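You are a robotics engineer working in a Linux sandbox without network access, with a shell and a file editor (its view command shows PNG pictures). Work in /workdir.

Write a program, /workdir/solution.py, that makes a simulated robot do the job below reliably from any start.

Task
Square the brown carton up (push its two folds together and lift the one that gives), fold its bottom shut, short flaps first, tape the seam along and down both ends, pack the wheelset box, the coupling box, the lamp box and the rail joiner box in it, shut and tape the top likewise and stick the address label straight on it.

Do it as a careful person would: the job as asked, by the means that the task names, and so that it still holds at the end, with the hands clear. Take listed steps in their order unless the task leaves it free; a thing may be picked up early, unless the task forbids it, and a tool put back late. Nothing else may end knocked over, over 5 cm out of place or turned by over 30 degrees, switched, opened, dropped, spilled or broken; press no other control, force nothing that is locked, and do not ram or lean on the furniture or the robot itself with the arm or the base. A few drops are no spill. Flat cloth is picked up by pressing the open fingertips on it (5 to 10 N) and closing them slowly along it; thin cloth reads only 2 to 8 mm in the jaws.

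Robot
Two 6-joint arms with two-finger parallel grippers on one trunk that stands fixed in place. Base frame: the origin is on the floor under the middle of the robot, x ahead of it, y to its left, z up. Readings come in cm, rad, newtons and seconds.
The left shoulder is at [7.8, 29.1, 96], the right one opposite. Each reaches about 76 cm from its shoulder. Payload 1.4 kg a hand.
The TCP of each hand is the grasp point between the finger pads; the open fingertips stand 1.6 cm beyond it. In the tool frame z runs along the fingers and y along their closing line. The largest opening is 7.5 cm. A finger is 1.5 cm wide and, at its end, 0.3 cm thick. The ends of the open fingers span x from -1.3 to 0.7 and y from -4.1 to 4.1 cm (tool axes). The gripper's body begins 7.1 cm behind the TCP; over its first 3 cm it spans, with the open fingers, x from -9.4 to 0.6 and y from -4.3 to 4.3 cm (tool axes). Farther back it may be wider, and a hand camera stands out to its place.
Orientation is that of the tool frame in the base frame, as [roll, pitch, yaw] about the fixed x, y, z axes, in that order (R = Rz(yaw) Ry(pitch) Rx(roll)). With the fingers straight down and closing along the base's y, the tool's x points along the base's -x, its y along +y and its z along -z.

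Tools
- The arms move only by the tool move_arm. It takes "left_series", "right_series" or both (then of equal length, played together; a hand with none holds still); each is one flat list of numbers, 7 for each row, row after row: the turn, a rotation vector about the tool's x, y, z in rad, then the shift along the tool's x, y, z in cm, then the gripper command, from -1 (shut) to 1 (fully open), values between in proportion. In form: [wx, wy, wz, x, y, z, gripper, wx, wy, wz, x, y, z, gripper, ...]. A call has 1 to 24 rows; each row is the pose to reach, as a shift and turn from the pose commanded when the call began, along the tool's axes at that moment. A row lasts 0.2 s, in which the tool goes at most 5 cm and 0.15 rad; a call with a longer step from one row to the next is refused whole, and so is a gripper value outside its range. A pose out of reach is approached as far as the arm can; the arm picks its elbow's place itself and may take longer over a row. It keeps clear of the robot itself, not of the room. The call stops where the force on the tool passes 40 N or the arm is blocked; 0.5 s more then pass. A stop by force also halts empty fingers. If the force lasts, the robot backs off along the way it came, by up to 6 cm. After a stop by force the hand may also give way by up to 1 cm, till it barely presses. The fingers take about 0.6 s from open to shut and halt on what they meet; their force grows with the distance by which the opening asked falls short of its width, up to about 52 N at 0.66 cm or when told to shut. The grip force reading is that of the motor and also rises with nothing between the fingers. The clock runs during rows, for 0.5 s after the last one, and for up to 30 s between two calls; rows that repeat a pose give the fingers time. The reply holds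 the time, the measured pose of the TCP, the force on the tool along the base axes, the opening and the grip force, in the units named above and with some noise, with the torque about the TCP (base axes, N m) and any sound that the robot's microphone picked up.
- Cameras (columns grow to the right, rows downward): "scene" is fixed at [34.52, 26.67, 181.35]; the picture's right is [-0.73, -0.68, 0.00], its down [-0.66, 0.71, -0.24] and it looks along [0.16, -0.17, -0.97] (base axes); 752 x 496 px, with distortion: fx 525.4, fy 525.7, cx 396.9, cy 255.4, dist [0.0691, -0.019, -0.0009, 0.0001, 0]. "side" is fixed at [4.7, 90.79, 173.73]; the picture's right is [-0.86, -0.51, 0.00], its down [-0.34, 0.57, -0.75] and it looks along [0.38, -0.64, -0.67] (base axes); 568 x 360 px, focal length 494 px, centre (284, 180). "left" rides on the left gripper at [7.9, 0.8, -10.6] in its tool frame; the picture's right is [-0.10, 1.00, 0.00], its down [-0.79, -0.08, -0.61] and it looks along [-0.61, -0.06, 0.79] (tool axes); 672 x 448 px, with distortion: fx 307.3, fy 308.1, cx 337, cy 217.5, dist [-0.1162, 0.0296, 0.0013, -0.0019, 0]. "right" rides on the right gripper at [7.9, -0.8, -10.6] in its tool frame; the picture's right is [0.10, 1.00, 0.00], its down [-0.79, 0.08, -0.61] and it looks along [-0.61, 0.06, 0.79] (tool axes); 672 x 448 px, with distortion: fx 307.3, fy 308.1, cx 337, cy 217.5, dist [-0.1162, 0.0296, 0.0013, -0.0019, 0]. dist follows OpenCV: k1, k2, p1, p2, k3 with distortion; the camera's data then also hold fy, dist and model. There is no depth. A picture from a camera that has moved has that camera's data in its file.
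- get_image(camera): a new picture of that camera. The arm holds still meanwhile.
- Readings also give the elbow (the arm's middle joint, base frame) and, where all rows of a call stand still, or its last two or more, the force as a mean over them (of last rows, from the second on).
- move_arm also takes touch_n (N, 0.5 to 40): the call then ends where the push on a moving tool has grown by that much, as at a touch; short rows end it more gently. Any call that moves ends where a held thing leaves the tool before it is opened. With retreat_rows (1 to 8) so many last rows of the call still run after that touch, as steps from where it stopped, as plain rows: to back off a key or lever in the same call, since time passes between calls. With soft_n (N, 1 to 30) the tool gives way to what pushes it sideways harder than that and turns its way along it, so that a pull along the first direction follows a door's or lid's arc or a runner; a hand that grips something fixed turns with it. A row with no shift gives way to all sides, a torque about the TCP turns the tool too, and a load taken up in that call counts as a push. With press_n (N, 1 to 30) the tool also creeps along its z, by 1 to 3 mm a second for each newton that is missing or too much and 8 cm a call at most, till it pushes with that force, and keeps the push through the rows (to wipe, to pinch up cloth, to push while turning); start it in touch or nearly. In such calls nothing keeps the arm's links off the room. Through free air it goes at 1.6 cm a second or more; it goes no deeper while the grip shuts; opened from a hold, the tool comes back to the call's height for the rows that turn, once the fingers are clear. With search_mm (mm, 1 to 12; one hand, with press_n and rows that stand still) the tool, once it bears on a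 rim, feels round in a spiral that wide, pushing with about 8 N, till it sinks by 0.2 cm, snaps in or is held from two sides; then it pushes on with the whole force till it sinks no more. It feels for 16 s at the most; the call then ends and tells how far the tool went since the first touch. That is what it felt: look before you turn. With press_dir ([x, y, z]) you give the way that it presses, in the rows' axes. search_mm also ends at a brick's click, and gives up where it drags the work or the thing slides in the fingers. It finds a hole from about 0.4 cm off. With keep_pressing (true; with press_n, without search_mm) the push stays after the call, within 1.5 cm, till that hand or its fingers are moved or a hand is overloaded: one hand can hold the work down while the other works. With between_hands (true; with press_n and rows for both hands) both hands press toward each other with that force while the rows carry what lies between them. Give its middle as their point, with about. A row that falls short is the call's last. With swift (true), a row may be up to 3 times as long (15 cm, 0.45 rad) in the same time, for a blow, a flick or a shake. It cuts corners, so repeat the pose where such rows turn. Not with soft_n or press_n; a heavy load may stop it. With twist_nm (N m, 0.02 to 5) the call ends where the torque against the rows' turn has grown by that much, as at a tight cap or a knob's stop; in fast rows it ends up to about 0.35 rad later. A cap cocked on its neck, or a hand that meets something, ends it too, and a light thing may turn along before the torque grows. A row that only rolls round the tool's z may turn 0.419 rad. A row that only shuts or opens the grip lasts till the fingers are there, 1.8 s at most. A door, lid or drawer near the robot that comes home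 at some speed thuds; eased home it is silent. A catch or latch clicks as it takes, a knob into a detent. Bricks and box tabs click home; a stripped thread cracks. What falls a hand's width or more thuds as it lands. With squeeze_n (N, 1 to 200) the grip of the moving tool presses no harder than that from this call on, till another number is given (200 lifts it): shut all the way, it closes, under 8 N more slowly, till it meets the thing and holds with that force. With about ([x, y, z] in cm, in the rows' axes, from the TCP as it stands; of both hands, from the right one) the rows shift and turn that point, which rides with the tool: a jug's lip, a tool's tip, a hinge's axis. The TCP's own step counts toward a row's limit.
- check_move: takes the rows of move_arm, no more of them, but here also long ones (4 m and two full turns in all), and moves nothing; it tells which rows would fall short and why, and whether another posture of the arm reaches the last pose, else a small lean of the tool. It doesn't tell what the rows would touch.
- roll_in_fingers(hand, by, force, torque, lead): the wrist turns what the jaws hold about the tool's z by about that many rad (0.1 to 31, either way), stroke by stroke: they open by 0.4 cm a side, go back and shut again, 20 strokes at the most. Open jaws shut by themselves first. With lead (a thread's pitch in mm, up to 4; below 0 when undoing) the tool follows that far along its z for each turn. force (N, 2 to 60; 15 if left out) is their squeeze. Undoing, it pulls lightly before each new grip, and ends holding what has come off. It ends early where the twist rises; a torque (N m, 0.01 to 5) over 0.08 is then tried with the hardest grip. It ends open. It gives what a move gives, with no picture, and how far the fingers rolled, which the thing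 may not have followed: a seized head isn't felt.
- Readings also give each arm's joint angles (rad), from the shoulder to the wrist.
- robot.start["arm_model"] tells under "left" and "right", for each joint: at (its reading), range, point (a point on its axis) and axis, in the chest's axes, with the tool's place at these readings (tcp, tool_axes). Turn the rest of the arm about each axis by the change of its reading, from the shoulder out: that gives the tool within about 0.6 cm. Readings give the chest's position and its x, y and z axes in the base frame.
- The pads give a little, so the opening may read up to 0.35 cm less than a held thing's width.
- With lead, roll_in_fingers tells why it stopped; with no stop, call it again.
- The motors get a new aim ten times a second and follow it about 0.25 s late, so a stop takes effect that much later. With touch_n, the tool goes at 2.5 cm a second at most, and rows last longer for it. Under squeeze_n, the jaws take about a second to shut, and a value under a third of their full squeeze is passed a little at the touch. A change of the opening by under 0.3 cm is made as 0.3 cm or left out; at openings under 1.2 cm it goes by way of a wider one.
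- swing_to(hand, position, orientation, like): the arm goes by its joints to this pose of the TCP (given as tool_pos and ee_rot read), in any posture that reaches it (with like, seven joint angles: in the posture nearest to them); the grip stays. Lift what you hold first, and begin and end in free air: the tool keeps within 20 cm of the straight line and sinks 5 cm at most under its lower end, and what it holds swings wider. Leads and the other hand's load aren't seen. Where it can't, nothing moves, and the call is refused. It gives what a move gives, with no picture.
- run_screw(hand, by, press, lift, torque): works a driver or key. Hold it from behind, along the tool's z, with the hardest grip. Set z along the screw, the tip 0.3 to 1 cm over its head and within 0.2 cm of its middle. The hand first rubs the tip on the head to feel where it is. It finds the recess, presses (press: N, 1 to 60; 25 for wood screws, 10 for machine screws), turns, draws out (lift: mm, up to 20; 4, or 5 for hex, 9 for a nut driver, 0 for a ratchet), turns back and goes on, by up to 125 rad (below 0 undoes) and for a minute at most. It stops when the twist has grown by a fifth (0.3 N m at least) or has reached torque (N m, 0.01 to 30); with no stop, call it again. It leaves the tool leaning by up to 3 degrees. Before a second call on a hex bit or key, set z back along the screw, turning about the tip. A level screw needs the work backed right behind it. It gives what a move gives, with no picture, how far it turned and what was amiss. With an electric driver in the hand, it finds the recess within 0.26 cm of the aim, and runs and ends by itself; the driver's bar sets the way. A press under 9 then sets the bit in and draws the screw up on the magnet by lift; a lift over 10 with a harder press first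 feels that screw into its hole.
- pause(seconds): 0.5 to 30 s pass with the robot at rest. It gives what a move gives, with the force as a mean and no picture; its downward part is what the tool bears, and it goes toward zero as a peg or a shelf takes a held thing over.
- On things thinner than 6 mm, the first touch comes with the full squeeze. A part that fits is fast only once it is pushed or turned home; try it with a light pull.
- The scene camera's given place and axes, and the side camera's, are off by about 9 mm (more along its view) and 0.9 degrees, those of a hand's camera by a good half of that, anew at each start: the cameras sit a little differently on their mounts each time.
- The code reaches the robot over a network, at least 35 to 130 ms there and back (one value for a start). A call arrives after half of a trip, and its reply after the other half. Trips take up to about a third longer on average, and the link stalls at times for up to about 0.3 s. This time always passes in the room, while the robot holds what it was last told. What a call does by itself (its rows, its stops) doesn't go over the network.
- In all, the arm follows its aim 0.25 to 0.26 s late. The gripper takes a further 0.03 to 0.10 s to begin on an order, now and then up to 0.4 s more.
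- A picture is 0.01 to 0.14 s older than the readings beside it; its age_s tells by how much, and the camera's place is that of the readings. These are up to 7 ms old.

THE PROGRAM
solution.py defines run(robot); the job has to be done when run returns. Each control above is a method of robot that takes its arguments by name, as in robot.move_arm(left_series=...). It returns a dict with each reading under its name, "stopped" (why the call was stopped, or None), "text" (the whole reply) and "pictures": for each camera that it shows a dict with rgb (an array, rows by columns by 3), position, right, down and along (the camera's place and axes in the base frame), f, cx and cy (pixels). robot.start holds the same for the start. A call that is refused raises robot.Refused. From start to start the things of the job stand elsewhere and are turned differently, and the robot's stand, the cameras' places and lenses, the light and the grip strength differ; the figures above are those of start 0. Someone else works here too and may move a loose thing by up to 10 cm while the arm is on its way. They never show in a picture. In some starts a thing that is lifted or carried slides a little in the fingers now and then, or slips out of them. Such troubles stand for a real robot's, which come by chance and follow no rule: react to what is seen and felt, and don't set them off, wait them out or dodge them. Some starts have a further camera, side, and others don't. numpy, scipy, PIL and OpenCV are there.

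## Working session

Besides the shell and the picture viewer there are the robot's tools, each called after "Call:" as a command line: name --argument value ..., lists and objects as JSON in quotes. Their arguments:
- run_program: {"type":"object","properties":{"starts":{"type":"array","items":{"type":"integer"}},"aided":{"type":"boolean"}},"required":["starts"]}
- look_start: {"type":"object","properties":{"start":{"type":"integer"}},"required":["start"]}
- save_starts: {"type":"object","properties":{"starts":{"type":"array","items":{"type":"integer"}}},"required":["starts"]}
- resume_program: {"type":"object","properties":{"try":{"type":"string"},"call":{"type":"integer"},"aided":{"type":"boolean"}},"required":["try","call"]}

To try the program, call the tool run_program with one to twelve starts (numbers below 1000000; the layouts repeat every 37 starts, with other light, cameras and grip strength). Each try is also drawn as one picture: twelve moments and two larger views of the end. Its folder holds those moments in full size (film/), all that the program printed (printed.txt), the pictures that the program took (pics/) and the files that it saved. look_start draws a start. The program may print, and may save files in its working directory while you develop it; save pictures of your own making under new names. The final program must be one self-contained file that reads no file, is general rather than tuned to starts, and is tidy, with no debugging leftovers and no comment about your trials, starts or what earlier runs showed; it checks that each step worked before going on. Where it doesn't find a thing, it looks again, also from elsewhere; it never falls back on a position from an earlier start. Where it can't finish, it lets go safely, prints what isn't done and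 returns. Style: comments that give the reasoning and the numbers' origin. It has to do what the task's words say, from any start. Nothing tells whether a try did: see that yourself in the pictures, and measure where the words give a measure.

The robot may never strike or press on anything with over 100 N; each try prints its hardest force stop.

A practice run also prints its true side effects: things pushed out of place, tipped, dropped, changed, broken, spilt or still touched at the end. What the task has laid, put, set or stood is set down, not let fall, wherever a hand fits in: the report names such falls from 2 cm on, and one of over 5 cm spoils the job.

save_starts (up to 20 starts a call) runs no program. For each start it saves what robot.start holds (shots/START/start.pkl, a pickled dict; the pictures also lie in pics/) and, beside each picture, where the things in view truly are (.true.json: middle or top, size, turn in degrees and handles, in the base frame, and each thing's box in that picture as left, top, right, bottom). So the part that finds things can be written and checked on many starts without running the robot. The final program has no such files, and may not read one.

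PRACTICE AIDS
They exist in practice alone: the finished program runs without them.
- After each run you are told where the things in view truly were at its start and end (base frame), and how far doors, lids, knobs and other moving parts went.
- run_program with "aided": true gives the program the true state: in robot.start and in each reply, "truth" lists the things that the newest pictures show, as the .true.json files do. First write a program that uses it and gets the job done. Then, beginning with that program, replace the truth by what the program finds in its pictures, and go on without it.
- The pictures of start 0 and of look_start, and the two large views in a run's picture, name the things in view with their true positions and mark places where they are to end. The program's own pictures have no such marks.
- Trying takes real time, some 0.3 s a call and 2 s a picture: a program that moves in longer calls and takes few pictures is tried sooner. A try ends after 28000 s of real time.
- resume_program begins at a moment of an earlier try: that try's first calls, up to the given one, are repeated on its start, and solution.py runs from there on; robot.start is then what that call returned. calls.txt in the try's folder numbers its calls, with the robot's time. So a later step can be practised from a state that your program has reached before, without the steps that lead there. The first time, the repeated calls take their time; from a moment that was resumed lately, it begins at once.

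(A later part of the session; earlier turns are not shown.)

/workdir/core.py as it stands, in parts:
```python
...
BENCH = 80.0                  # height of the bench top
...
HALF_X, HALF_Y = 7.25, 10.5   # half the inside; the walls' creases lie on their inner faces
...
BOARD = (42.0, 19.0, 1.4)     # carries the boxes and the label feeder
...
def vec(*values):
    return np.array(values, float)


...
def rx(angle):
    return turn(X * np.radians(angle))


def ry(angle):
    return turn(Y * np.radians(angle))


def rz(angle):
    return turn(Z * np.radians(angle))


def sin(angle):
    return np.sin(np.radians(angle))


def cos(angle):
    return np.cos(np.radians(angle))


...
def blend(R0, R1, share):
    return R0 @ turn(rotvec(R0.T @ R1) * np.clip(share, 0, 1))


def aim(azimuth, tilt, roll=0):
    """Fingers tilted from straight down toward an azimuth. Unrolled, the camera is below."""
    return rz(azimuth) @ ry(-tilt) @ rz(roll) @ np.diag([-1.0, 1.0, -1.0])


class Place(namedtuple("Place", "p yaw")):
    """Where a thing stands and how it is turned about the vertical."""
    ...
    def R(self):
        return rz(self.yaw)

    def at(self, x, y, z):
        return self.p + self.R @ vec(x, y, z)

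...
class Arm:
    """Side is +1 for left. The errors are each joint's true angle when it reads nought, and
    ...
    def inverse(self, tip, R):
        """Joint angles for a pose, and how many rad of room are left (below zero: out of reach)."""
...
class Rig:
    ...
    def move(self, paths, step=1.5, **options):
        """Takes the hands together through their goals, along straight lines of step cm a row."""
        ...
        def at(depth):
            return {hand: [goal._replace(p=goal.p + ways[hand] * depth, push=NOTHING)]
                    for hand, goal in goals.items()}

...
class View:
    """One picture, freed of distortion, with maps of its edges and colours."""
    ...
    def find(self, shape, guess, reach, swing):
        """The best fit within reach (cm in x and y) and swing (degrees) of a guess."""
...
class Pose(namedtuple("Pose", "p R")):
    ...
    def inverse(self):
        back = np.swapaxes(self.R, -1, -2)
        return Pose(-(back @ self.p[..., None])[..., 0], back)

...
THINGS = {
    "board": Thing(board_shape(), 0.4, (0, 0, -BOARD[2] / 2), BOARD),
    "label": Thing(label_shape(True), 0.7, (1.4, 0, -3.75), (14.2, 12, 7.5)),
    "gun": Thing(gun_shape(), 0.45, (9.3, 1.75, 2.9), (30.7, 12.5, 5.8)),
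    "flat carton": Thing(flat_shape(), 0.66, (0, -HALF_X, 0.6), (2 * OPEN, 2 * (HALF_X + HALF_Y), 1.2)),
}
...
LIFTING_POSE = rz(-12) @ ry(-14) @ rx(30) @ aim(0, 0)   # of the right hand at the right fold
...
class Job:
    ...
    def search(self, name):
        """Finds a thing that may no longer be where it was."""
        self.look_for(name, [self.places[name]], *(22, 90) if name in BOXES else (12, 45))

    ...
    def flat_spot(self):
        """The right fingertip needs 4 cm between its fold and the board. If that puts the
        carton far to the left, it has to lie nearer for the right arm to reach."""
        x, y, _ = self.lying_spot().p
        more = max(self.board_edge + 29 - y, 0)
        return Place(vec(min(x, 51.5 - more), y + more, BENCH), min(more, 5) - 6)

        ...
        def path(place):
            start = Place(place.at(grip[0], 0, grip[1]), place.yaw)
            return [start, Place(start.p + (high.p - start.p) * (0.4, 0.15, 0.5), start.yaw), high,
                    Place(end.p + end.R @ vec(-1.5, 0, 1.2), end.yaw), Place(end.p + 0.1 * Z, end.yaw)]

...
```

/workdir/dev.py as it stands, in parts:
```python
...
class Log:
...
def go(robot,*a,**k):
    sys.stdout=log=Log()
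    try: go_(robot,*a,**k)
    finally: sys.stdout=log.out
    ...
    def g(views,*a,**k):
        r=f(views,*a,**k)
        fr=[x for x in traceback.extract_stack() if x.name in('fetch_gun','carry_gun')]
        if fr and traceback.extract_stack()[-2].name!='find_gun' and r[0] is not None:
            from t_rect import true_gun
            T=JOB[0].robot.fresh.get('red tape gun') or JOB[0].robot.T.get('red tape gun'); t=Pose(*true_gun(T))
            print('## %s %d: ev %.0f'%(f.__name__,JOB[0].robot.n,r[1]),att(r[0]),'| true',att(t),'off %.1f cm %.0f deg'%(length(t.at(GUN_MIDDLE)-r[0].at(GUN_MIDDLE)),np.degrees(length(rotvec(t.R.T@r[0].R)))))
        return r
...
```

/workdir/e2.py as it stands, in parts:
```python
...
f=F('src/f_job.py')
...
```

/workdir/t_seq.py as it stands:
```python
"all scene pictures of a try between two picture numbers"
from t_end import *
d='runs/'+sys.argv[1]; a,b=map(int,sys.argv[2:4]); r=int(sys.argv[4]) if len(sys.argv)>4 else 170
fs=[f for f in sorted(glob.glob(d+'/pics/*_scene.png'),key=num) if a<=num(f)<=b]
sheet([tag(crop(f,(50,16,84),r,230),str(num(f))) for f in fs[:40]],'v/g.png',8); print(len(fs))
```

```bash
cd /workdir; for r in 098 099 100 101 102 103 104 105 106 112; do grep -H -E "reach|no way|fell short" runs/${r}_*/printed.txt 2>/dev/null; done; python3 t_seq.py 112_start1036 45 175 190; sed -n 1,174p src/b_arm.py
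```

```text
runs/098_start93/printed.txt:[9] there is no way for the left hand to [50.  6. 86.].
runs/102_start1007/printed.txt:Once more, since there is no way for the left hand to [49. -4. 86.].
runs/104_start3/printed.txt:[9] the right hand can't reach [33.  8. 90.].
runs/112_start1036/printed.txt:Once more, since the right hand can't reach [52. 10. 89.].
runs/112_start1036/printed.txt:Once more, since the right hand can't reach [53.  9. 88.].
runs/112_start1039/printed.txt:Once more, since there is no way for the right hand to [ 73. -18.  88.].
15


# ---------------------------------------------------------------------------------------
# The arm: joints, give, bulk and routes. A hand's pose is that of its fingertips.
# ---------------------------------------------------------------------------------------

TIP = 1.6   # from the TCP to the fingertips
HAND_CAMERA = vec(7.9, 0, -10.6 - TIP)

# From robot.start["arm_model"]: a turret, three joints in its plane, a sideways joint, a roll.
TURRET = vec(6, 30, 96)
SHOULDER_OFFSET, UPPER_ARM, ELBOW_OFFSET, FOREARM, WRIST_LINK = 2.0, 26.4, 6.0, 24.5, 7.4
WRIST_TO_TIP = vec(4.4, 0, 16.63 + TIP)
LOWEST = vec(-2.583, -1.536, 0.035, -1.536, 0.035, -2.059)
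HIGHEST = vec(3.019, 2.059, 3.054, 1.536, 3.107, 2.059)
HOME = vec(0, 0.473, 1.62, 1.052, 1.571, 0)
# N cm per rad, from how far each joint reads off its command under a known push.
STIFFNESS = vec(25000, 25000, 25000, 1150, 1150, 1100)
# About how many cm the hand moves for a rad of each joint.
LEVERS = vec(45, 45, 35, 24, 18, 10)
LINK_RADIUS = 4.2


class Arm:
    """Side is +1 for left. The errors are each joint's true angle when it reads nought, and
    then how far the TCP is from its reading at the home posture, which is next to nothing."""

    def __init__(self, side, errors=np.zeros(9)):
        self.side, self.zero, self.turret = side, errors[:6], TURRET * (1, side, 1)
        tips, axes, _ = self.forward(np.array([HOME - self.zero, HOME]))
        read, true = tips - TIP * axes[..., 2]
        self.turret = self.turret + read - true + errors[6:]

    def forward(self, joints):
        """Fingertips, tool axes and points along the forearm and wrist."""
        q = np.moveaxis(joints + self.zero, -1, 0)[..., None]
        out = X * np.cos(q[0]) - Y * np.sin(q[0])
        sideways = X * np.sin(q[0]) + Y * np.cos(q[0])

        def link(from_upright):
            return out * np.sin(from_upright) + Z * np.cos(from_upright)

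        forearm, last = q[1] + q[2], q[1] + q[2] + q[3]
        elbow = (self.turret + SHOULDER_OFFSET * out + UPPER_ARM * link(q[1])
                 + ELBOW_OFFSET * link(forearm - np.pi / 2))
        bend = elbow + FOREARM * link(forearm)
        wrist = bend + WRIST_LINK * link(last)
        z = link(last) * np.sin(q[4]) - sideways * np.cos(q[4])
        unrolled = link(last + np.pi / 2)
        x = unrolled * np.cos(q[5]) - np.cross(z, unrolled) * np.sin(q[5])
        R = np.stack([x, np.cross(z, x), z], -1)
        # The last two points stand for the motor that sticks out on the back of the wrist.
        links = [elbow + (bend - elbow) * share for share in (0, 0.25, 0.5, 0.75, 1)]
        links += [wrist, wrist - 5.5 * unrolled, (bend + wrist) / 2 - 5 * unrolled]
        return wrist + R @ WRIST_TO_TIP, R, np.stack(links, -2)

    def inverse(self, tip, R):
        """Joint angles for a pose, and how many rad of room are left (below zero: out of reach)."""
        x, z = R[..., 0], R[..., 2]
        wrist = tip - R @ WRIST_TO_TIP - self.turret
        azimuth = np.arctan2(wrist[..., 1], wrist[..., 0])
        c, s = np.cos(azimuth), np.sin(azimuth)
        last = np.arctan2(z[..., 0] * c + z[..., 1] * s, z[..., 2])
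        sideways = np.arccos(np.clip(z[..., 0] * s - z[..., 1] * c, -1, 1))
        out = np.hypot(wrist[..., 0], wrist[..., 1]) - SHOULDER_OFFSET - WRIST_LINK * np.sin(last)
        up = wrist[..., 2] - WRIST_LINK * np.cos(last)
        span, lower = np.hypot(out, up), np.hypot(ELBOW_OFFSET, FOREARM)
        bend = np.arccos(np.clip((span**2 - UPPER_ARM**2 - lower**2) / (2 * UPPER_ARM * lower), -1, 1))
        shoulder = np.arctan2(out, up) - np.arctan2(lower * np.sin(bend), UPPER_ARM + lower * np.cos(bend))
        elbow = bend + np.arctan2(ELBOW_OFFSET, FOREARM)
        unrolled = np.stack([np.cos(last) * c, np.cos(last) * s, -np.sin(last)], -1)
        roll = np.arctan2((np.cross(x, unrolled) * z).sum(-1), (x * unrolled).sum(-1))
        pitch = fold_angle(last - shoulder - elbow, 2 * np.pi)
        joints = np.stack([-azimuth, shoulder, elbow, pitch, sideways, roll], -1) - self.zero
        room = np.minimum(joints - LOWEST, HIGHEST - joints).min(-1)
        # The arm is stretched at 51.6 cm; the last centimetre is of no use.
        return joints, np.minimum(room, (50.5 - span) * 0.08)

    def brace(self, joints, loads):
        """The angles to command so that the soft joints, bent by the loads, come to the
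        given ones. A load is a point in the tool's axes and the force that acts on it."""
        tips, axes, _ = self.forward(np.vstack([joints, joints + 1e-4 * np.eye(6)]))
        work = sum((tips + axes @ point) @ force for point, force in loads)
        return joints - (work[1:] - work[0]) / 1e-4 / STIFFNESS

    def carry(self, view, joints, mount):
        """A view of the hand's camera, put where this arm and the error of its mount have it."""
        (read_tip, read_R, _), (tip, R, _) = Arm(self.side).forward(joints), self.forward(joints)
        eye = tip + R @ ((view.eye - read_tip) @ read_R + mount[:3])
        return view.moved(np.append(eye - view.eye, rotvec(R @ turn(mount[3:]) @ read_R.T)))

    def bulk(self, joints, gap, cargo=()):
        """The arm as balls: their middles and radii. Cargo is rows of x, y, z, radius."""
        tip, R, links = self.forward(joints)
        balls = np.vstack([np.pad(hand_points(gap), ((0, 0), (0, 1))), np.reshape(cargo, (-1, 4))])
        middles = tip[..., None, :] + np.einsum("...ij,kj->...ki", R, balls[:, :3])
        return (np.concatenate([middles, links], -2),
                np.append(balls[:, 3], [LINK_RADIUS] * links.shape[-2]))


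def hand_points(gap):
    """Points on the outside of a hand that is open by gap, in its axes."""
    points = []
    for back in (0, 1.5, 3, 5, 7, 8.6):
        # A finger is a plate: one edge straight, one slanted, thicker toward its root.
        thick, slanted = 0.3 + 0.22 * back, -1.3 - 0.94 * back
        for x, y in ((0.7, thick), ((0.7 + slanted) / 2, thick), (slanted, 0.3 * thick)):
            points += [(x, gap / 2 + y, -back), (x, -gap / 2 - y, -back)]
    points += [(x, y, z) for x in (0.6, -4.4, -9.4) for y in (-4.3, 0, 4.3) for z in (-8.7, -11.7)]
    points += [(x, y, z) for x in (7, 10.5) for y in (-2.3, 2.3) for z in (-11.3, -15)]   # camera
    points += [(3, 0, -13), (5, 0, -13)]                                                  # its stalk
    points += [(-4.4 + 3.3 * cos(a), 3.3 * sin(a), z) for a in range(0, 360, 60)          # motor
               for z in (-15, -19, -22)]
    return np.array(points)


def air_between(balls, others):
    """The least gap between two lots of balls; the first may be given for many postures."""
    (middles, radii), (other_middles, other_radii) = balls, others
    return (length(middles[..., None, :] - other_middles) - radii[:, None] - other_radii).min((-2, -1))


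def find_route(start, goal, shape, blocks, other, margin):
    """Joint postures from start to goal that keep shape(joints) a margin from the blocks and
    the other arm's balls, or None. Two trees of free moves grow till they meet."""
    def clearances(joints):
        middles, radii = shape(joints)
        to_blocks = (distances(middles, blocks) - radii[:, None]).min(1)
        return np.column_stack([to_blocks, air_between((middles, radii), other) - 1.5]), middles

    end_gaps, end_middles = clearances(np.array([start, goal]))

    def walk(a, b):
        """The free part of the move from a to b, and whether that is all of it."""
        count = int(np.abs((b - a) * LEVERS).sum() / 2) + 1
        joints = a + (b - a) * np.arange(1, count + 1)[:, None] / count
        gaps, middles = clearances(joints)
        # Near an end that is closer to something than the margin, the need starts from
        # what that end has and grows with the distance from it.
        away = length(middles[:, None] - end_middles).max(-1)
        free = (gaps >= np.minimum(margin, (end_gaps - 0.25 + margin * away[..., None] / 12).min(1))).all(1)
        return joints[:count if free.all() else free.argmin()], free.all()

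    def grow(tree, target):
        branch = min(tree, key=lambda b: np.abs((b[-1] - target) * LEVERS).sum())
        joints, arrived = walk(branch[-1], target)
        if len(joints):
            branch = branch + [joints[-1]]
            tree.append(branch)
        return branch, arrived

    if walk(start, goal)[1]:
        return [start, goal]
    chance = np.random.default_rng(0)
    # Stay in front of the trunk, with the elbow up.
    low = np.min([start, goal, np.maximum(LOWEST + 0.06, (-1.3, -0.8, 0, -2, 0, -3))], 0)
    high = np.max([start, goal, np.minimum(HIGHEST - 0.06, (1.3, 1.5, 2.6, 2, 4, 3))], 0)
    trees = [[start]], [[goal]]
    for attempt in range(400):
        mine, theirs = trees[attempt % 2], trees[1 - attempt % 2]
        stride = chance.normal(size=6) * chance.choice([3, 8]) / LEVERS
        near, _ = grow(mine, np.clip(mine[chance.integers(len(mine))][-1] + stride, low, high))
        far, met = grow(theirs, near[-1])
        if met:
            break
    else:
        return None
    route = (near + far[-2::-1])[::-1 if attempt % 2 else 1]
    for _ in range(40):   # cut the detours
        i, j = sorted(chance.integers(len(route) - 1, size=2))
        a, b = (route[k] + (route[k + 1] - route[k]) * chance.random() for k in (i, j))
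        if i < j and walk(a, b)[1]:
            route = route[:i + 1] + [a, b] + route[j + 1:]
    return route
```

View /workdir/v/g.png

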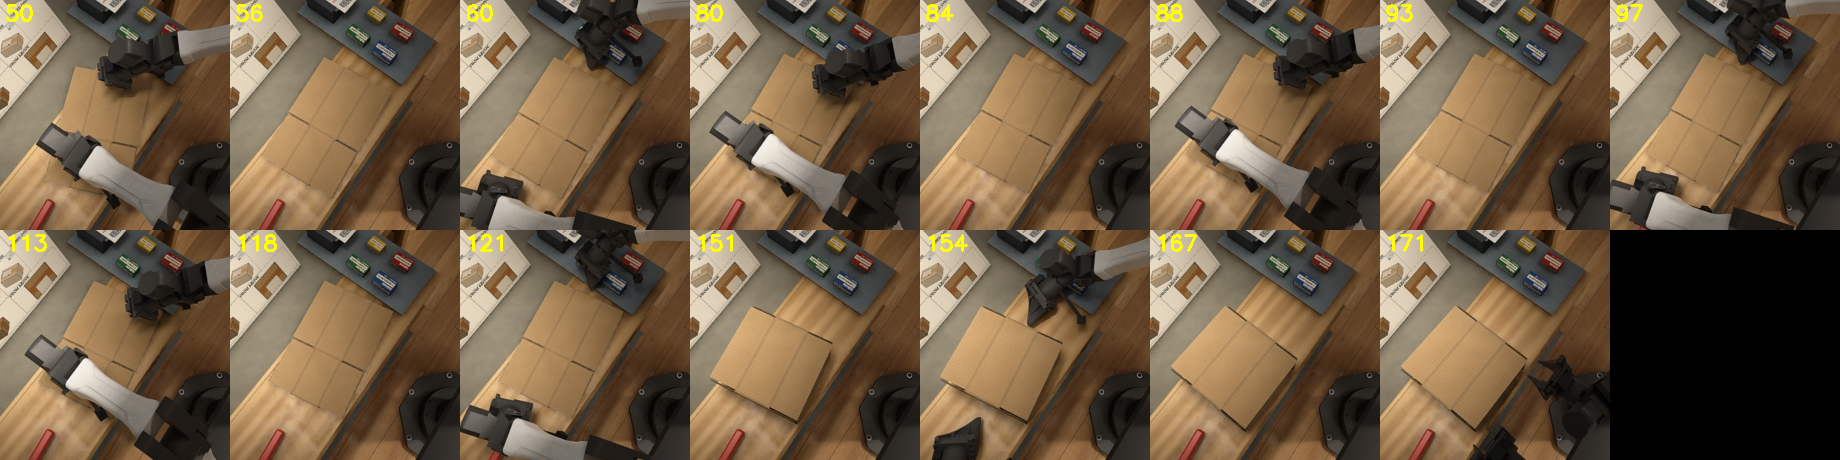

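```bash
cd /workdir; cat t_end.py; cat > t_f36.py <<'E'
from core import *
import json, glob
from PIL import Image
def load(f):
    j=json.load(open(f[:-4]+'.json')) if __import__('os').path.exists(f[:-4]+'.json') else None
    return j
d='runs/112_start1036/pics/'
print(sorted(glob.glob(d+'000*')), sorted(glob.glob(d+'056*')))
E
python3 t_f36.py; python3 t_seq.py 112_start1039 330 660 190
```

```text
"montage of the last scene pictures, cropped round the carton"
import sys,glob,cv2,json,numpy as np
num=lambda p:int(p.split('/')[-1].split('_')[0])
def crop(f,pt,r=105,size=360):
    j=json.load(open(f[:-4]+'.json')); j=j.get('camera_data',j)
    l=np.array([j[k] for k in('right','down','along')])@(np.array(pt,float)-j['position']); u,v=(l[:2]/l[2]*j['f']+(j['cx'],j['cy'])).astype(int)
    im=cv2.copyMakeBorder(cv2.imread(f),400,400,400,400,0)[v+400-r:v+400+r,u+400-r:u+400+r]
    return cv2.resize(im,(size,size),interpolation=cv2.INTER_CUBIC)
def sheet(tiles,name,n=5):
    while len(tiles)%n: tiles.append(0*tiles[0])
    cv2.imwrite(name,np.vstack([np.hstack(tiles[i:i+n]) for i in range(0,len(tiles),n)]))
def tag(im,t): cv2.putText(im,t,(5,20),0,.7,(0,255,255),2); return im
if __name__=='__main__':
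    sheet([tag(crop(sorted(glob.glob(d+'/pics/*_scene.png'),key=num)[-1],(47,17,87)),d.split('start')[1]) for d in sorted(glob.glob('runs/'+sys.argv[1]+'_*'))],'v/end.png')
['runs/112_start1036/pics/000_left.json', 'runs/112_start1036/pics/000_left.png', 'runs/112_start1036/pics/000_right.json', 'runs/112_start1036/pics/000_right.png', 'runs/112_start1036/pics/000_scene.json', 'runs/112_start1036/pics/000_scene.png', 'runs/112_start1036/pics/000_side.json', 'runs/112_start1036/pics/000_side.png'] ['runs/112_start1036/pics/056_scene.json', 'runs/112_start1036/pics/056_scene.png']
47
```

View /workdir/v/g.png

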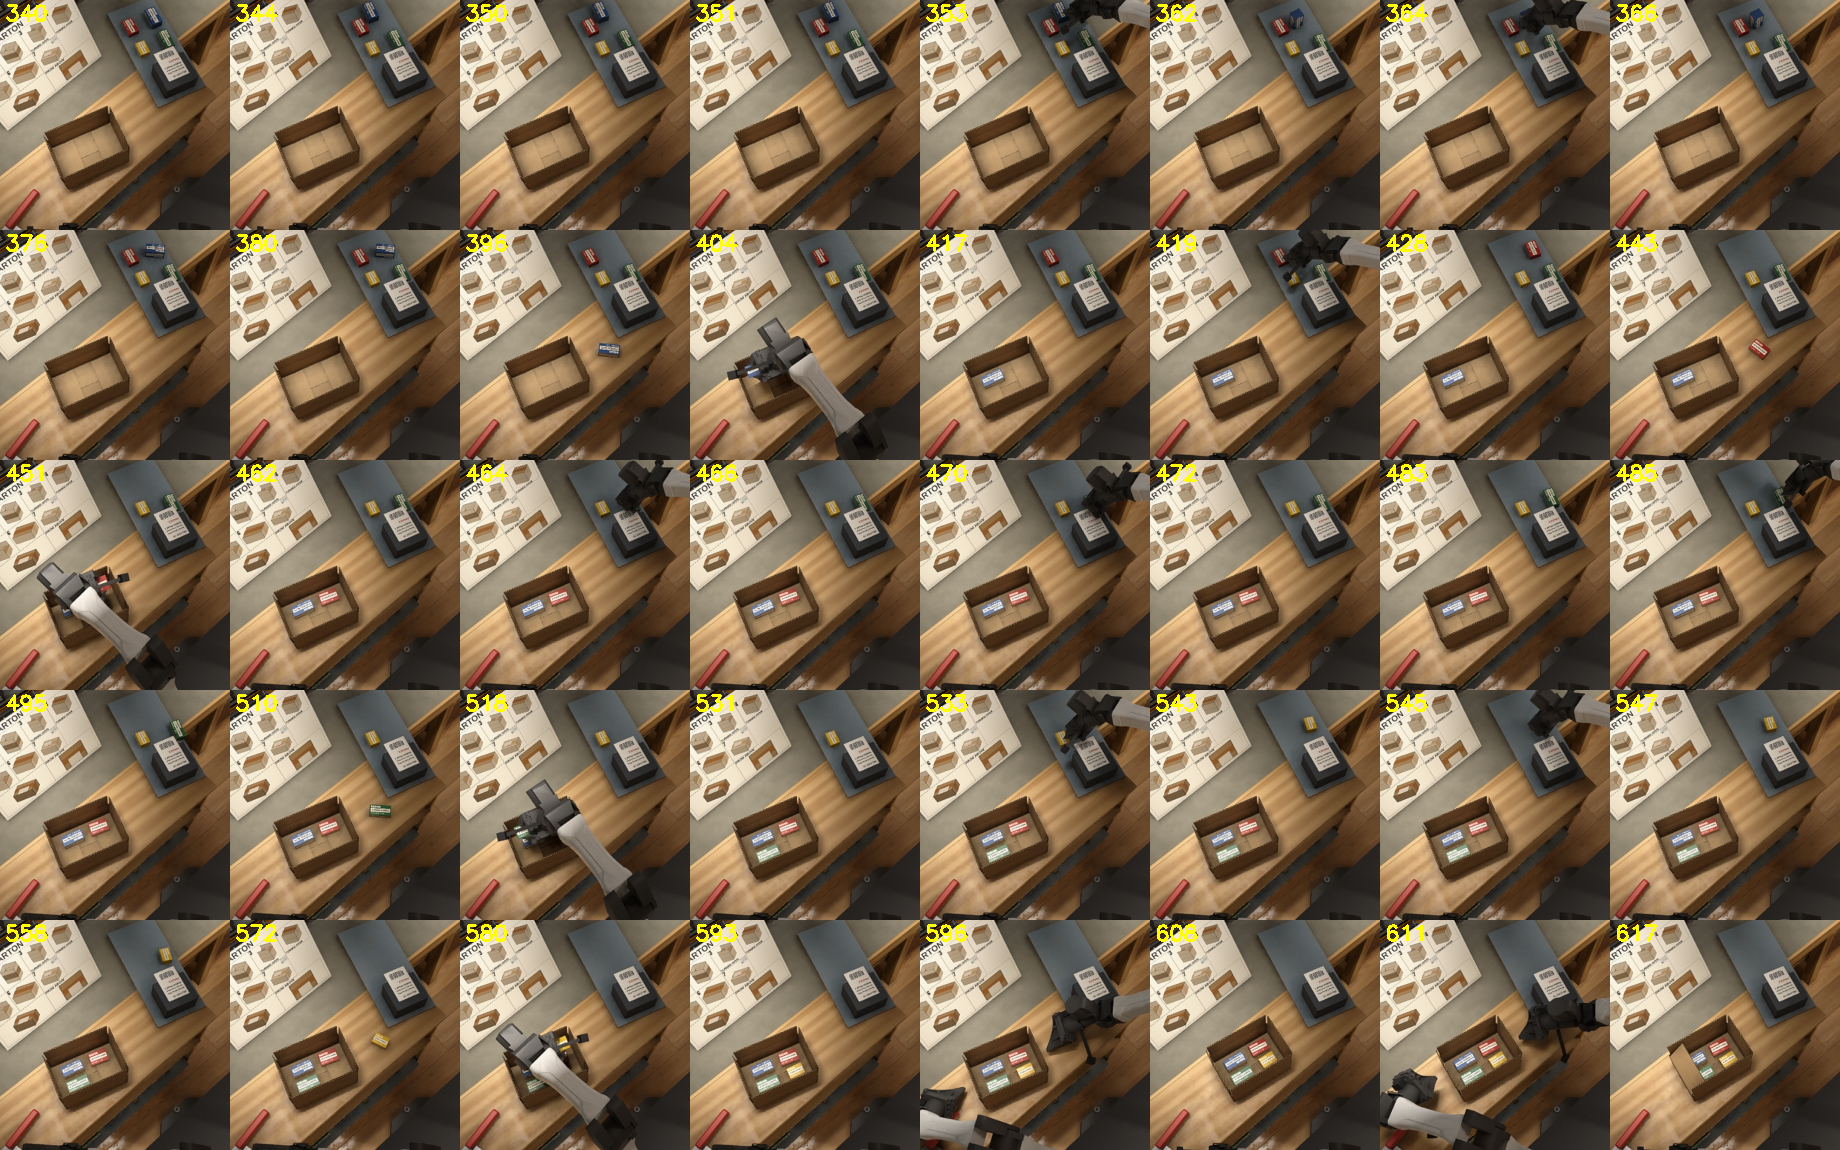

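```bash
cd /workdir; python3 - <<'E'
import tokenize,re
for t in tokenize.generate_tokens(open('core.py').readline):
    if t.type in (tokenize.COMMENT,tokenize.STRING) and re.search(r'\b(start \d|starts|trial|run \d|runs|earlier|debug|TODO|tried|test|sim)',t.string,re.I): print(t.start[0],t.string[:160].replace('\n',' '))
E
grep -n "print(" core.py; awk 'length>120' core.py | wc -l; sed -n 1,30p core.py; grep -n "class View" -A22 src/d_vision.py; cat runs/112_start1036/pics/056_scene.json | head -c 600; tail -30 core.py
```

```text
282 # Near an end that is closer to something than the margin, the need starts from
636 """A rectangle of card that spans a and b from its corner. An end that runs on into         the next sheet is open: it shows no edge."""
1031 # From above, a flap's lean can pass for a shift of the whole, so both are tried.
1067 """The bits of edge that a view should show: for each thing, their starts and ends."""
1239 # a groove runs round the hub
1285 """The gun in any attitude on the bench, and the evidence for it. Its handle is tried     behind the red pixels, and the best of these poses climb by ever small
1405 """Every step starts from what it finds, so after a snag it can simply be run again."""
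2457 """Lifts off at the left edge (rolling over it, the roller would drop), starts again         right under it, rolls down and leans the blade onto the wall to cut
1415:                print(f"Once more, since {snag}.")
1459:                print(f"While letting go: {snag}.")
2803:            print(f"Stopped, since {trouble}. Not done: {'; '.join(name for name, _ in steps[done:])}.")
2805:    print("The carton is packed, taped and labelled.")
8
"""Makes up the brown carton, packs the four boxes in it, tapes it and labels it.

Lengths are in cm, forces in N and angles in degrees unless they are joint angles (rad).
"""
import copy
import re
from collections import Counter, namedtuple
from functools import partial
from itertools import chain, permutations, product

import cv2
import numpy as np
from scipy.spatial.transform import Rotation

X, Y, Z = np.eye(3)
LEVEL = np.eye(3)

# ---------------------------------------------------------------------------------------
# The things of the job, as measured on the bench
# ---------------------------------------------------------------------------------------

BENCH = 80.0                  # height of the bench top

# The carton's own axes: x across it, y along the seam, z toward the open end.
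HALF_X, HALF_Y = 7.25, 10.5   # half the inside; the walls' creases lie on their inner faces
CARD = 0.35                   # thickness of the card
MID_X, MID_Y = HALF_X + CARD / 2, HALF_Y + CARD / 2   # the flaps hinge in the card's middle
END = HALF_Y + CARD           # from the middle to the outside of an end wall
LONG_HINGE = 4.6              # from the middle of the walls to the long flaps' creases
SHORT_HINGE = 4.25            # the short flaps' creases lie one card lower
72:class View:
73-    """One picture, freed of distortion, with maps of its edges and colours."""
74-
75-    def __init__(self, picture, covers=(), shrink=1):
76-        self.eye = vec(*picture["position"])
77-        self.axes = np.array([picture[name] for name in ("right", "down", "along")], float)
78-        self.focal = vec(picture["f"], picture.get("fy", picture["f"])) / shrink
79-        self.centre = (vec(picture["cx"], picture["cy"]) + 0.5) / shrink - 0.5
80-        self.covers = list(covers)
81-        lens = np.vstack([np.column_stack([np.diag(self.focal), self.centre]), Z])
82-        distortion = vec(*picture.get("dist", [0] * 5))
83-        rgb = cv2.resize(picture["rgb"], None, fx=1 / shrink, fy=1 / shrink, interpolation=cv2.INTER_AREA)
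84-        filled = cv2.undistort(np.ones(rgb.shape[:2], np.float32), lens, distortion)
85-        self.filled = cv2.erode(filled, np.ones((7, 7)), borderValue=0)
86-        self.rgb = rgb = cv2.undistort(rgb, lens, distortion)
87-        self.hue, self.saturation, self.value = cv2.split(
88-            cv2.cvtColor(cv2.GaussianBlur(rgb, (0, 0), 0.8).astype(np.float32) / 255,
89-                         cv2.COLOR_RGB2HSV))
90-
91-        # Logarithms make an edge as strong in shadow as in light. Card on wood differs
92-        # more in tint than in brightness, so the two tints count double.
93-        red, green, blue = cv2.split(np.log(rgb.astype(np.float32) + 15))
94-        layers = [cv2.GaussianBlur(layer, (0, 0), blur) for layer, blur in (
{"position": [32.62, 35.78, 178.18], "right": [-0.8129, -0.5824, 0.0], "down": [-0.5464, 0.7627, -0.3462], "along": [0.2016, -0.2814, -0.9382], "f": 560.8, "cx": 396.9, "cy": 255.4, "fy": 561.1, "dist": [0.0691, -0.019, -0.0009, 0.0001, 0], "model": "radial", "age_s": 0.037}        rig.go(right, self.on_label(held, grip, 4, 0.9), self.on_label(held, grip, 9, 4), step=0.6)
        rig.shift(left, NOTHING, 2 * Z)

    def press_label(self):
        rig, left = self.rig, self.left
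        self.rest(self.right)
        seat = self.label_seat(self.approach(lambda place: {left: self.dab(self.label_seat(place), -110, 4.4, 0, up=3)}))
        lower = rig.feel({left: self.dab(seat, -110, 4.4, 0, 8)})
        for along in (4.4, 2.2, 0, -2.2, -4.4):
            rig.go(left, *[self.dab(seat, -110, along, across, force, up - lower) for across in (0, -2.5, 2.5)
                           for force, up in ((0, 1.5), (0, 0), (8, 0), (0, 0), (0, 1.5))], step=1)
        rig.shift(left, 4 * Z)
        self.see_carton()
        seat = self.label_seat(self.carton.place)
        label = self.see_label(seat)
        if label is None or label.differs(seat, 3, 6):
            raise Snag("the label doesn't sit straight on its place")


def run(robot):
    job = Job(robot)
    steps = job.steps()
    for done, (_, step) in enumerate(steps):
        try:
            job.attempt(step)
        except Exception as trouble:   # whatever it is, the hands have to let go safely
            job.give_up()
            print(f"Stopped, since {trouble}. Not done: {'; '.join(name for name, _ in steps[done:])}.")
            return
    print("The carton is packed, taped and labelled.")
```

```bash
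cd /workdir; cat > t_f36.py <<'E'
from core import *
import json, glob, pickle
from PIL import Image
def view(f):
    j=json.load(open(f[:-4]+'.json')); j['rgb']=np.array(Image.open(f).convert('RGB')); return View(j)
d='runs/112_start1036/pics/'
v=view(d+'056_scene.png')
b,s=v.find(THINGS['board'].shape,Place(vec(57,-18,BENCH+BOARD[2]),0),(12,16),35); print('board',b.p.round(1),round(b.yaw,1),'true 62,-12.9,-2',BOARD)
for n in (3,56,84,93,118):
    v=view(d+'%03d_scene.png'%n)
    p,s=v.find(THINGS['flat carton'].shape,Place(vec(48,24,BENCH),0),(10,18),35)
    print(n,(p.p-(b.p-vec(62,-12.9,b.p[2]))).round(1),round(p.yaw-(b.yaw+2),1),round(s,2))
arm=Arm(-1)
for x in (48,50,52):
  for y in (26,28,30,32):
    row=[]
    for yaw in (-6,-3,0,3,6,9):
        flat=Place(vec(x,y,BENCH),yaw); start=flat.at(0.3,-HALF_Y-2*HALF_X+2.1,1.1)
        best=-9
        for a,b_ in ((32,32),(38,37),(44,42)):
            hp=rz(5)@ry(-a)@rx(b_)@aim(0,0)
            r=min(arm.inverse(start-0.5*Z+flat.R@vec(0,1-cos(an),sin(an))*2*HALF_X, flat.R@blend(LIFTING_POSE,hp,(an-20)/60))[1] for an in (20,35,45,55,65,90))
            best=max(best,r)
        row.append('%5.2f'%best)
    print(x,y,*row)
E
python3 t_f36.py
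```

```text
board [ 63.1 -12.7  81.4] -2.5 true 62,-12.9,-2 (42.0, 19.0, 1.4)Traceback (most recent call last):
  File "/workdir/t_f36.py", line 10, in <module>
    v=view(d+'%03d_scene.png'%n)
  File "/workdir/t_f36.py", line 5, in view
    j=json.load(open(f[:-4]+'.json')); j['rgb']=np.array(Image.open(f).convert('RGB')); return View(j)
                ~~~~^^^^^^^^^^^^^^^^
FileNotFoundError: [Errno 2] No such file or directory: 'runs/112_start1036/pics/003_scene.json'
```

```bash
cd /workdir; sed -i 's/for n in (3,56/for n in (0,56/' t_f36.py; python3 t_f36.py
```

```text
board [ 63.1 -12.7  81.4] -2.5 true 62,-12.9,-2 (42.0, 19.0, 1.4)
0 [48.3 27.4 80. ] 24.5 0.84
56 [51.6 27.3 80. ] 6.8 0.85
84 [51.4 25.8 80. ] 9.1 0.85
93 [51.5 25.7 80. ] 8.7 0.85
118 [51.3 24.5 80. ] 10.5 0.86
48 26  0.48  0.44  0.39  0.33  0.27  0.17
48 28  0.37  0.33  0.29  0.23  0.18  0.10
48 30  0.26  0.22  0.18  0.13  0.07  0.01
48 32  0.15  0.11  0.07  0.02 -0.03 -0.09
50 26  0.37  0.33  0.28  0.22  0.16  0.03
50 28  0.27  0.22  0.18  0.12  0.06 -0.04
50 30  0.16  0.12  0.07  0.02 -0.04 -0.11
50 32  0.05  0.01 -0.04 -0.09 -0.14 -0.20
52 26  0.26  0.21  0.16  0.10  0.02 -0.11
52 28  0.16  0.11  0.06  0.01 -0.06 -0.18
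52 30  0.05  0.01 -0.04 -0.09 -0.15 -0.25
52 32 -0.06 -0.10 -0.14 -0.20 -0.25 -0.33
```

```bash
cd /workdir; cat dev.py | head -90
```

```text
"""Development harness: checkpoints, truth comparison, optional truth override."""
import os, sys, pickle, time, traceback, numpy as np
import core
from core import *
np.set_printoptions(precision=1,suppress=True,linewidth=200)
class Tap:
    "counts calls, keeps the newest truth"
    def __init__(s,robot): s.r=robot; s.start=robot.start; s.n=0; s.T={}; s.fresh={}; s.t=robot.start.get('t',0); s.last=robot.start; s.take(robot.start)
    def take(s,r):
        t=r.get('truth')
        if t is not None:
            things={x['name'].replace('brown carton ',''):x for x in (t.get('things',[]) if isinstance(t,dict) else t)}
            s.T.update(things); s.fresh=things
        if 'left_tool_pos' in r: s.last=r; s.t=r['t']
    def __getattr__(s,k):
        f=getattr(s.r,k)
        if k=='Refused': return f
        def call(**kw):
            r=f(**kw); s.n+=1; s.take(r)
            if k=='get_image': s.pic=r['pictures'][kw['camera']]
            else:
                odd=[l[:110] for l in r['text'].split('\n') if not l.startswith(('t:','left_','right_','chest','heard: rip','heard: snap','stops so far')) and 'joints allow' not in l and l.strip()]
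                if odd: print('   !!',s.n,odd)
            return r
        return call
def true_carton(T,like):
    "Carton from the listed parts, in the attitude of `like`"
    ang=lambda n:T[n]['now'] if n in T else None
    th=next((T[n]['now'] for n in('left wall','right wall') if n in T),None)
    if th is None: th=180-T['back wall']['now'] if 'back wall' in T else 90
    u,v,w=Y,Z,X; d=-u*cos(th)+v*sin(th); P=[];W=[]
    mids={'front':-d*MID_X,'back':d*MID_X,'left':u*MID_Y,'right':-u*MID_Y}
    for k,m in mids.items():
        n='brown carton' if k=='front' else k+' wall'
        if n in T: P.append(m); W.append(T[n]['centre'])
        for e,sg in(('bottom',-1),('top',1)):
            n=f'{k} {e} flap'
            if n in T: P.append(m+w*sg*(4.6 if k in('front','back') else 4.25)); W.append(T[n]['pivot'])
    if len(P)<3: return None
    P,W=np.array(P),np.array(W,float); R=Rotation.align_vectors(W-W.mean(0),P-P.mean(0))[0].as_matrix(); c=W.mean(0)-R@P.mean(0)
    yaw=bearing(R@u)-90; Q=rz(yaw); own=Q@ry(-90) if like.lying else Q
    e='top' if like.foot_shut else 'bottom'; sg=1 if e=='top' else -1
    tilt=np.degrees(np.arccos(np.clip((R@w*sg)@own[:,2],-1,1))); bk=(R@v)@own[:,0]>0
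    f=lambda k,old:T.get(f'{k} {e} flap',{'now':np.nan})['now']
    return Carton(Place(c,yaw),like.lying,like.foot_shut,(th-90)*(1 if bk else -1),f('front' if bk else 'back',like.near),f('back' if bk else 'front',like.far),f('left',like.left),f('right',like.right)),tilt
def brief(c): return '%s %.0f s%.0f n%.0f f%.0f l%.0f r%.0f'%(c.place.p,c.place.yaw,*c[3:8])
TRUE={'board':'spares board','label':'address label','gun':'red tape gun','flat carton':'brown carton'}
class Dev(Job):
    override=False; verbose=True
    def look(s,camera='scene'):
        v=super().look(camera); r=s.robot
        pickle.dump(dict(n=r.n,camera=camera,picture=r.pic,truth=r.fresh,covers=v.covers,eye=v.eye,axes=v.axes,errors=s.errors,joints={h.name:h.joints for h in s.rig.hands},carton=s.carton,places=dict(s.places),stage=getattr(s,'stage',''),by=traceback.extract_stack()[-2].name,
                         hands={h.name:(h.tip,h.R,h.width) for h in s.rig.hands}),open('look_%03d.pkl'%r.n,'wb'))
        return v
    def calibrate(s,scene):
        super().calibrate(scene); T=s.robot.T; E=[]
        for k,p in s.places.items():
            t=T.get(TRUE.get(k,k))
            if t: E.append((p.p-(t['handles'][0] if k=='gun' else t['centre']))[:2])
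        print('   calibrated: things off',np.mean(E,0),'sd',np.std(E,0),'zeros',*[np.degrees(s.errors[h][:6]).round().astype(int) for h in('left','right')])
    def gun_offset(s):
        r=super().gun_offset(); print('    gun offset',r[0].round(2).tolist(),'%.2f'%r[1]); return r
    def see_label(s,seat,up=0):
        r=super().see_label(seat,up); t=s.robot.fresh.get('address label')
        print('## label',s.robot.n,r and (seat.local(r.p)[:2],round(r.yaw-seat.yaw,1)),'true',t and (seat.local(vec(*t['centre'])),round(float(fold_angle(t['yaw']-seat.yaw,90)),1),t['tilt'])); return r
    def draw_box(s,name,ease):
        p=s.places[name]; super().draw_box(name,ease); print('## drew',s.robot.n,name,p.p[:2],round(p.yaw),'->',s.places[name].p[:2],round(s.places[name].yaw),'ease %.1f'%ease(s.places[name]))
    def find_box(s,name):
        n=s.robot.n; super().find_box(name); t=s.robot.T.get(name)
        print('   find_box',name,'calls',s.robot.n-n,'err',(s.places[name].p-t['centre'])[:2])
    def drag_gun(s,gun): r=super().drag_gun(gun); print('## drag',s.robot.n,r); return r
    def topple_gun(s,gun): r=super().topple_gun(gun); print('## topple',s.robot.n,r); return r
    def hold_gun(s,grip):
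        if traceback.extract_stack()[-2].name=='carry_gun': print('## carry',s.robot.n,'grip',grip.p,grip.R[:,2],'width',s.left.width)
        super().hold_gun(grip)
    def clear_hands(s): print('   snag at call',s.robot.n); super().clear_hands()
    def note(s,name,place):
        super().note(name,place); t=s.robot.fresh.get(TRUE.get(name,name))
        if t and s.verbose and traceback.extract_stack()[-2].name=='spot':
            p=t['handles'][0] if name=='gun' else t['centre']; print('   ',name,place.p[:2],round(place.yaw),'err',(place.p-p)[:2])
    def see_carton(s,*unknown):
        like=s.carton
        try: super().see_carton(*unknown); like=s.carton
        except Snag as e:
            if not s.override: raise
            print('   VISION',e)
        t=true_carton(s.robot.fresh,like)
        if t:
            print('   ',s.robot.n,'true',brief(t[0]),'tilt %.0f'%t[1],'| err',(s.carton.place.p-t[0].place.p)[:2],'%.0f'%(s.carton.place.yaw-t[0].place.yaw),*['%s%+.0f'%(k[0],getattr(s.carton,k)-getattr(t[0],k)) for k in unknown])
            if s.override:
```

```bash
cd /workdir; sed -n 90,140p dev.py; cat > x12.py <<'E'
from dev import *
class Drag(Dev):
    def truth(s,tag):
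        s.robot.get_image(camera='scene'); T=s.robot.fresh
        t=T.get('brown carton') or T.get('back wall') or T.get('left wall')
        print('     ',tag,{k:(np.round(v['centre'],1).tolist(),round(v['yaw'],1)) for k,v in T.items() if k in('brown carton','inside top','back wall')})
    def drag_flat(s,target):
        rig=s.rig; move=rig.move; print('drag from',s.places['flat carton'],'to',target)
        def split(paths,**o):
            for k in range(len(paths[s.left])):
                move({h:[g[k]] for h,g in paths.items()},**o)
                print('   ',k,*[f"{h.name[0]} p{h.p} e{h.p-h.goal.p} F{np.array(s.robot.last[h.name+'_ft_force'])} z{h.R[:,2]}" for h in paths]); s.truth(k)
        rig.move=split
        try: super().drag_flat(target)
        finally: rig.move=move
    def square(s):
        for _ in range(2): s.drag_flat(s.flat_spot())
E
cat > solution.py <<'E'
import sys; sys.path.insert(0,'/workdir')
import dev, x12
def run(robot): dev.go(robot,x12.Drag,until=3)
E
```

```text
            if s.override:
                if t[1]>12: raise Snag('wrong attitude')
                if s.carton.place.differs(t[0].grounded().place,.8,3): s.note_carton(s.carton._replace(place=t[0].place))
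                s.note_carton(s.carton._replace(**{k:getattr(t[0],k) for k in unknown if np.isfinite(getattr(t[0],k))}))
LOG=[]
def _send(rig,goals,_orig=Rig.send,**kw):
    h0=Counter(rig.heard)
    try: return _orig(rig,goals,**kw)
    finally:
        tap=rig.robot
        if isinstance(tap,Tap):
            by=[f for f in traceback.extract_stack()[:-1] if f.name not in('move','go','shift','grip','follow','fold','stroke','squeeze','settle')]
            rec=dict(n=tap.n,by=f'{by[-1].name}:{by[-1].lineno}',heard=dict(rig.heard-h0),T=dict(tap.fresh),t=tap.t,carton=getattr(rig,'job',None) and rig.job.carton,
                hands={h.name[0]:dict(goal=goals[h][-1] if h in goals else None,p=h.p,R=h.R,tip=h.tip,cmd=h.command,w=h.width,F=vec(*tap.last[h.name+'_ft_force'])) for h in rig.hands})
            with open('trace.pkl','ab') as f: pickle.dump(rec,f)
Rig.send=_send
def key(r): return np.r_[r['t']*.2,r['left_tool_pos'],r['right_tool_pos']]
class Log:
    "everything goes to log.txt; only snags reach the tool's reply"
    def __init__(s): s.f=open('log.txt','w'); s.out=sys.stdout; s.line=''; s.stage=''
    def write(s,t):
        s.f.write(t); s.f.flush(); s.line+=t
        while '\n' in s.line:
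            l,s.line=s.line.split('\n',1)
            if l.startswith('['): s.stage=l.split(']')[0]+']'
            if l.startswith(('Once','FAILED','end','While','##')): s.out.write(s.stage+' '+l.replace('Once more, since ','').replace('np.float64','').replace('array','')[:220]+'\n')
    def flush(s): pass
def go(robot,*a,**k):
    sys.stdout=log=Log()
    try: go_(robot,*a,**k)
    finally: sys.stdout=log.out
def go_(robot,cls=Dev,until=None,first=None):
    tap=Tap(robot); job=cls(tap); k0=0; t0=time.time()
    if robot.start['t']>0:
        f=min(os.listdir('/workdir/ck'),key=lambda f:length(vec(*map(float,f[:-4].split('_')))-key(robot.start))-1e-10*(os.path.getmtime('/workdir/ck/'+f)-1.79e9))
        k0,tap.n,d=pickle.load(open('/workdir/ck/'+f,'rb')); d['robot']=d['rig'].robot=tap; job.__dict__.update(d)
    job.rig.job=job; JOB[:]=[job]
    for h in job.rig.hands:
        if not hasattr(h,'holds'): h.take(None,(),None)
    for k,(name,step) in enumerate(job.steps()):
        if k<k0: continue
        if k==until: break
        if k>k0:
            job.rig.pause(.5); job.rig.robot=job.rig.job=None; d={a:b for a,b in job.__dict__.items() if a!='robot'}
            pickle.dump((k,tap.n,d),open('/workdir/ck/'+'_'.join('%.2f'%x for x in key(tap.last))+'.pkl','wb')); job.rig.robot=tap; job.rig.job=job
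        print(f'[{k}] call {tap.n} t{tap.t:.0f} {name}'); job.stage=name
        try: job.attempt(step) if hasattr(job,'attempt') else step()
        except Exception as e:
            print('FAILED at call',tap.n,repr(e),[f'{f.name}:{f.lineno}' for f in traceback.extract_tb(e.__traceback__)[1:]])
            if hasattr(job,'give_up'): job.give_up()
            traceback.print_exc(file=sys.stdout); job.look(); job.look('left'); job.look('right')
```

Call:
run_program --starts '[1036]' --aided true

```text
start 1036: the program ran to its end; ended at 102 s after 52 calls; force stops 0; side effects: none; picture: runs/114_start1036/film.png
truly, at the start (base frame, cm): wheelset box middle [51.1, -7.7, 83.1], turned -2.0 degrees; brown carton inside top [44.7, 25.9, 87.6], turned -67.0 degrees; coupling box middle [50.7, -17.1, 82.6], turned 0.0 degrees; lamp box middle [61.4, -8.1, 82.8], turned -4.0 degrees; rail joiner box middle [60.8, -17.4, 82.7], turned -4.0 degrees; address label middle [73.0, -13.2, 88.9], turned -92.0 degrees; brown carton front bottom flap middle [40.8, 24.2, 80.2], turned to 0.0 degrees (shut 90.0, open 0.0); brown carton left bottom flap middle [39.8, 27.3, 80.8], turned to 0.0 degrees (shut 90.0, open 0.0); brown carton back bottom flap middle [46.5, 10.9, 81.1], turned to 0.0 degrees (shut 90.0, open 0.0); spares board middle [62.0, -12.9, 80.7], turned -92.0 degrees; brown carton right bottom flap middle [48.2, 8.1, 80.4], turned to -0.0 degrees (shut 90.0, open 0.0); brown carton left wall middle [47.0, 30.5, 80.8], turned to 2.0 degrees (shut 90.0, open 0.0); brown carton back wall middle [54.1, 14.2, 81.1], turned to 178.0 degrees (shut 90.0, open 0.0); brown carton right wall middle [55.4, 11.2, 80.4], turned to 2.0 degrees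 (shut 90.0, open 0.0); brown carton left top flap middle [54.3, 33.6, 80.8], turned to 0.0 degrees (shut 90.0, open 0.0); brown carton front top flap middle [55.9, 30.8, 80.2], turned to 0.0 degrees (shut 90.0, open 0.0)
truly, at the end (base frame, cm): brown carton middle [48.3, 27.5, 80.2], turned -67.0 degrees; wheelset box middle [51.1, -7.7, 83.1], turned -2.0 degrees; brown carton inside top [44.7, 25.9, 87.6], turned -67.0 degrees; coupling box middle [50.7, -17.1, 82.6], turned 0.0 degrees; lamp box middle [61.4, -8.1, 82.8], turned -4.0 degrees; rail joiner box middle [60.8, -17.4, 82.7], turned -4.0 degrees; address label middle [73.0, -13.2, 88.9], turned -92.0 degrees; red tape gun middle [45.9, 59.0, 82.9], turned 97.0 degrees; brown carton left bottom flap middle [39.8, 27.3, 80.8], turned to 0.0 degrees (shut 90.0, open 0.0); brown carton left wall middle [47.0, 30.5, 80.8], turned to 2.0 degrees (shut 90.0, open 0.0); brown carton front bottom flap middle [40.8, 24.2, 80.2], turned to 0.0 degrees (shut 90.0, open 0.0); brown carton left top flap middle [54.3, 33.6, 80.8], turned to 0.0 degrees (shut 90.0, open 0.0); brown carton front top flap middle [55.9, 30.8, 80.2], turned to 0.0 degrees (shut 90.0, open 0.0)
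truly, parts that move: brown carton front bottom flap turns from 90 (shut) to 0 (open) degrees: 0 at the start, 0 to 0 on the way, 0 at the end; brown carton left bottom flap turns from 90 (shut) to 0 (open) degrees: 0 at the start, 0 to 0 on the way, 0 at the end; brown carton back bottom flap turns from 90 (shut) to 0 (open) degrees: 0 at the start, 0 to 0 on the way, 0 at the end; brown carton right bottom flap turns from 90 (shut) to 0 (open) degrees: -0 at the start, -0 to -0 on the way, -0 at the end; brown carton left wall turns from 90 (shut) to 0 (open) degrees: 2 at the start, 2 to 2 on the way, 2 at the end; brown carton back wall turns from 90 (shut) to 0 (open) degrees: 178 at the start, 178 to 178 on the way, 178 at the end; brown carton right wall turns from 90 (shut) to 0 (open) degrees: 2 at the start, 2 to 2 on the way, 2 at the end; brown carton left top flap turns from 90 (shut) to 0 (open) degrees: 0 at the start, 0 to 0 on the way, 0 at the end
[2] FAILED at call 44 KeyError('yaw') ['attempt:1411', 'square:17', 'drag_flat:14', 'drag_flat:1930', 'split:12', 'truth:6']
[2] end call 52 t 102.1 real 87 s
```

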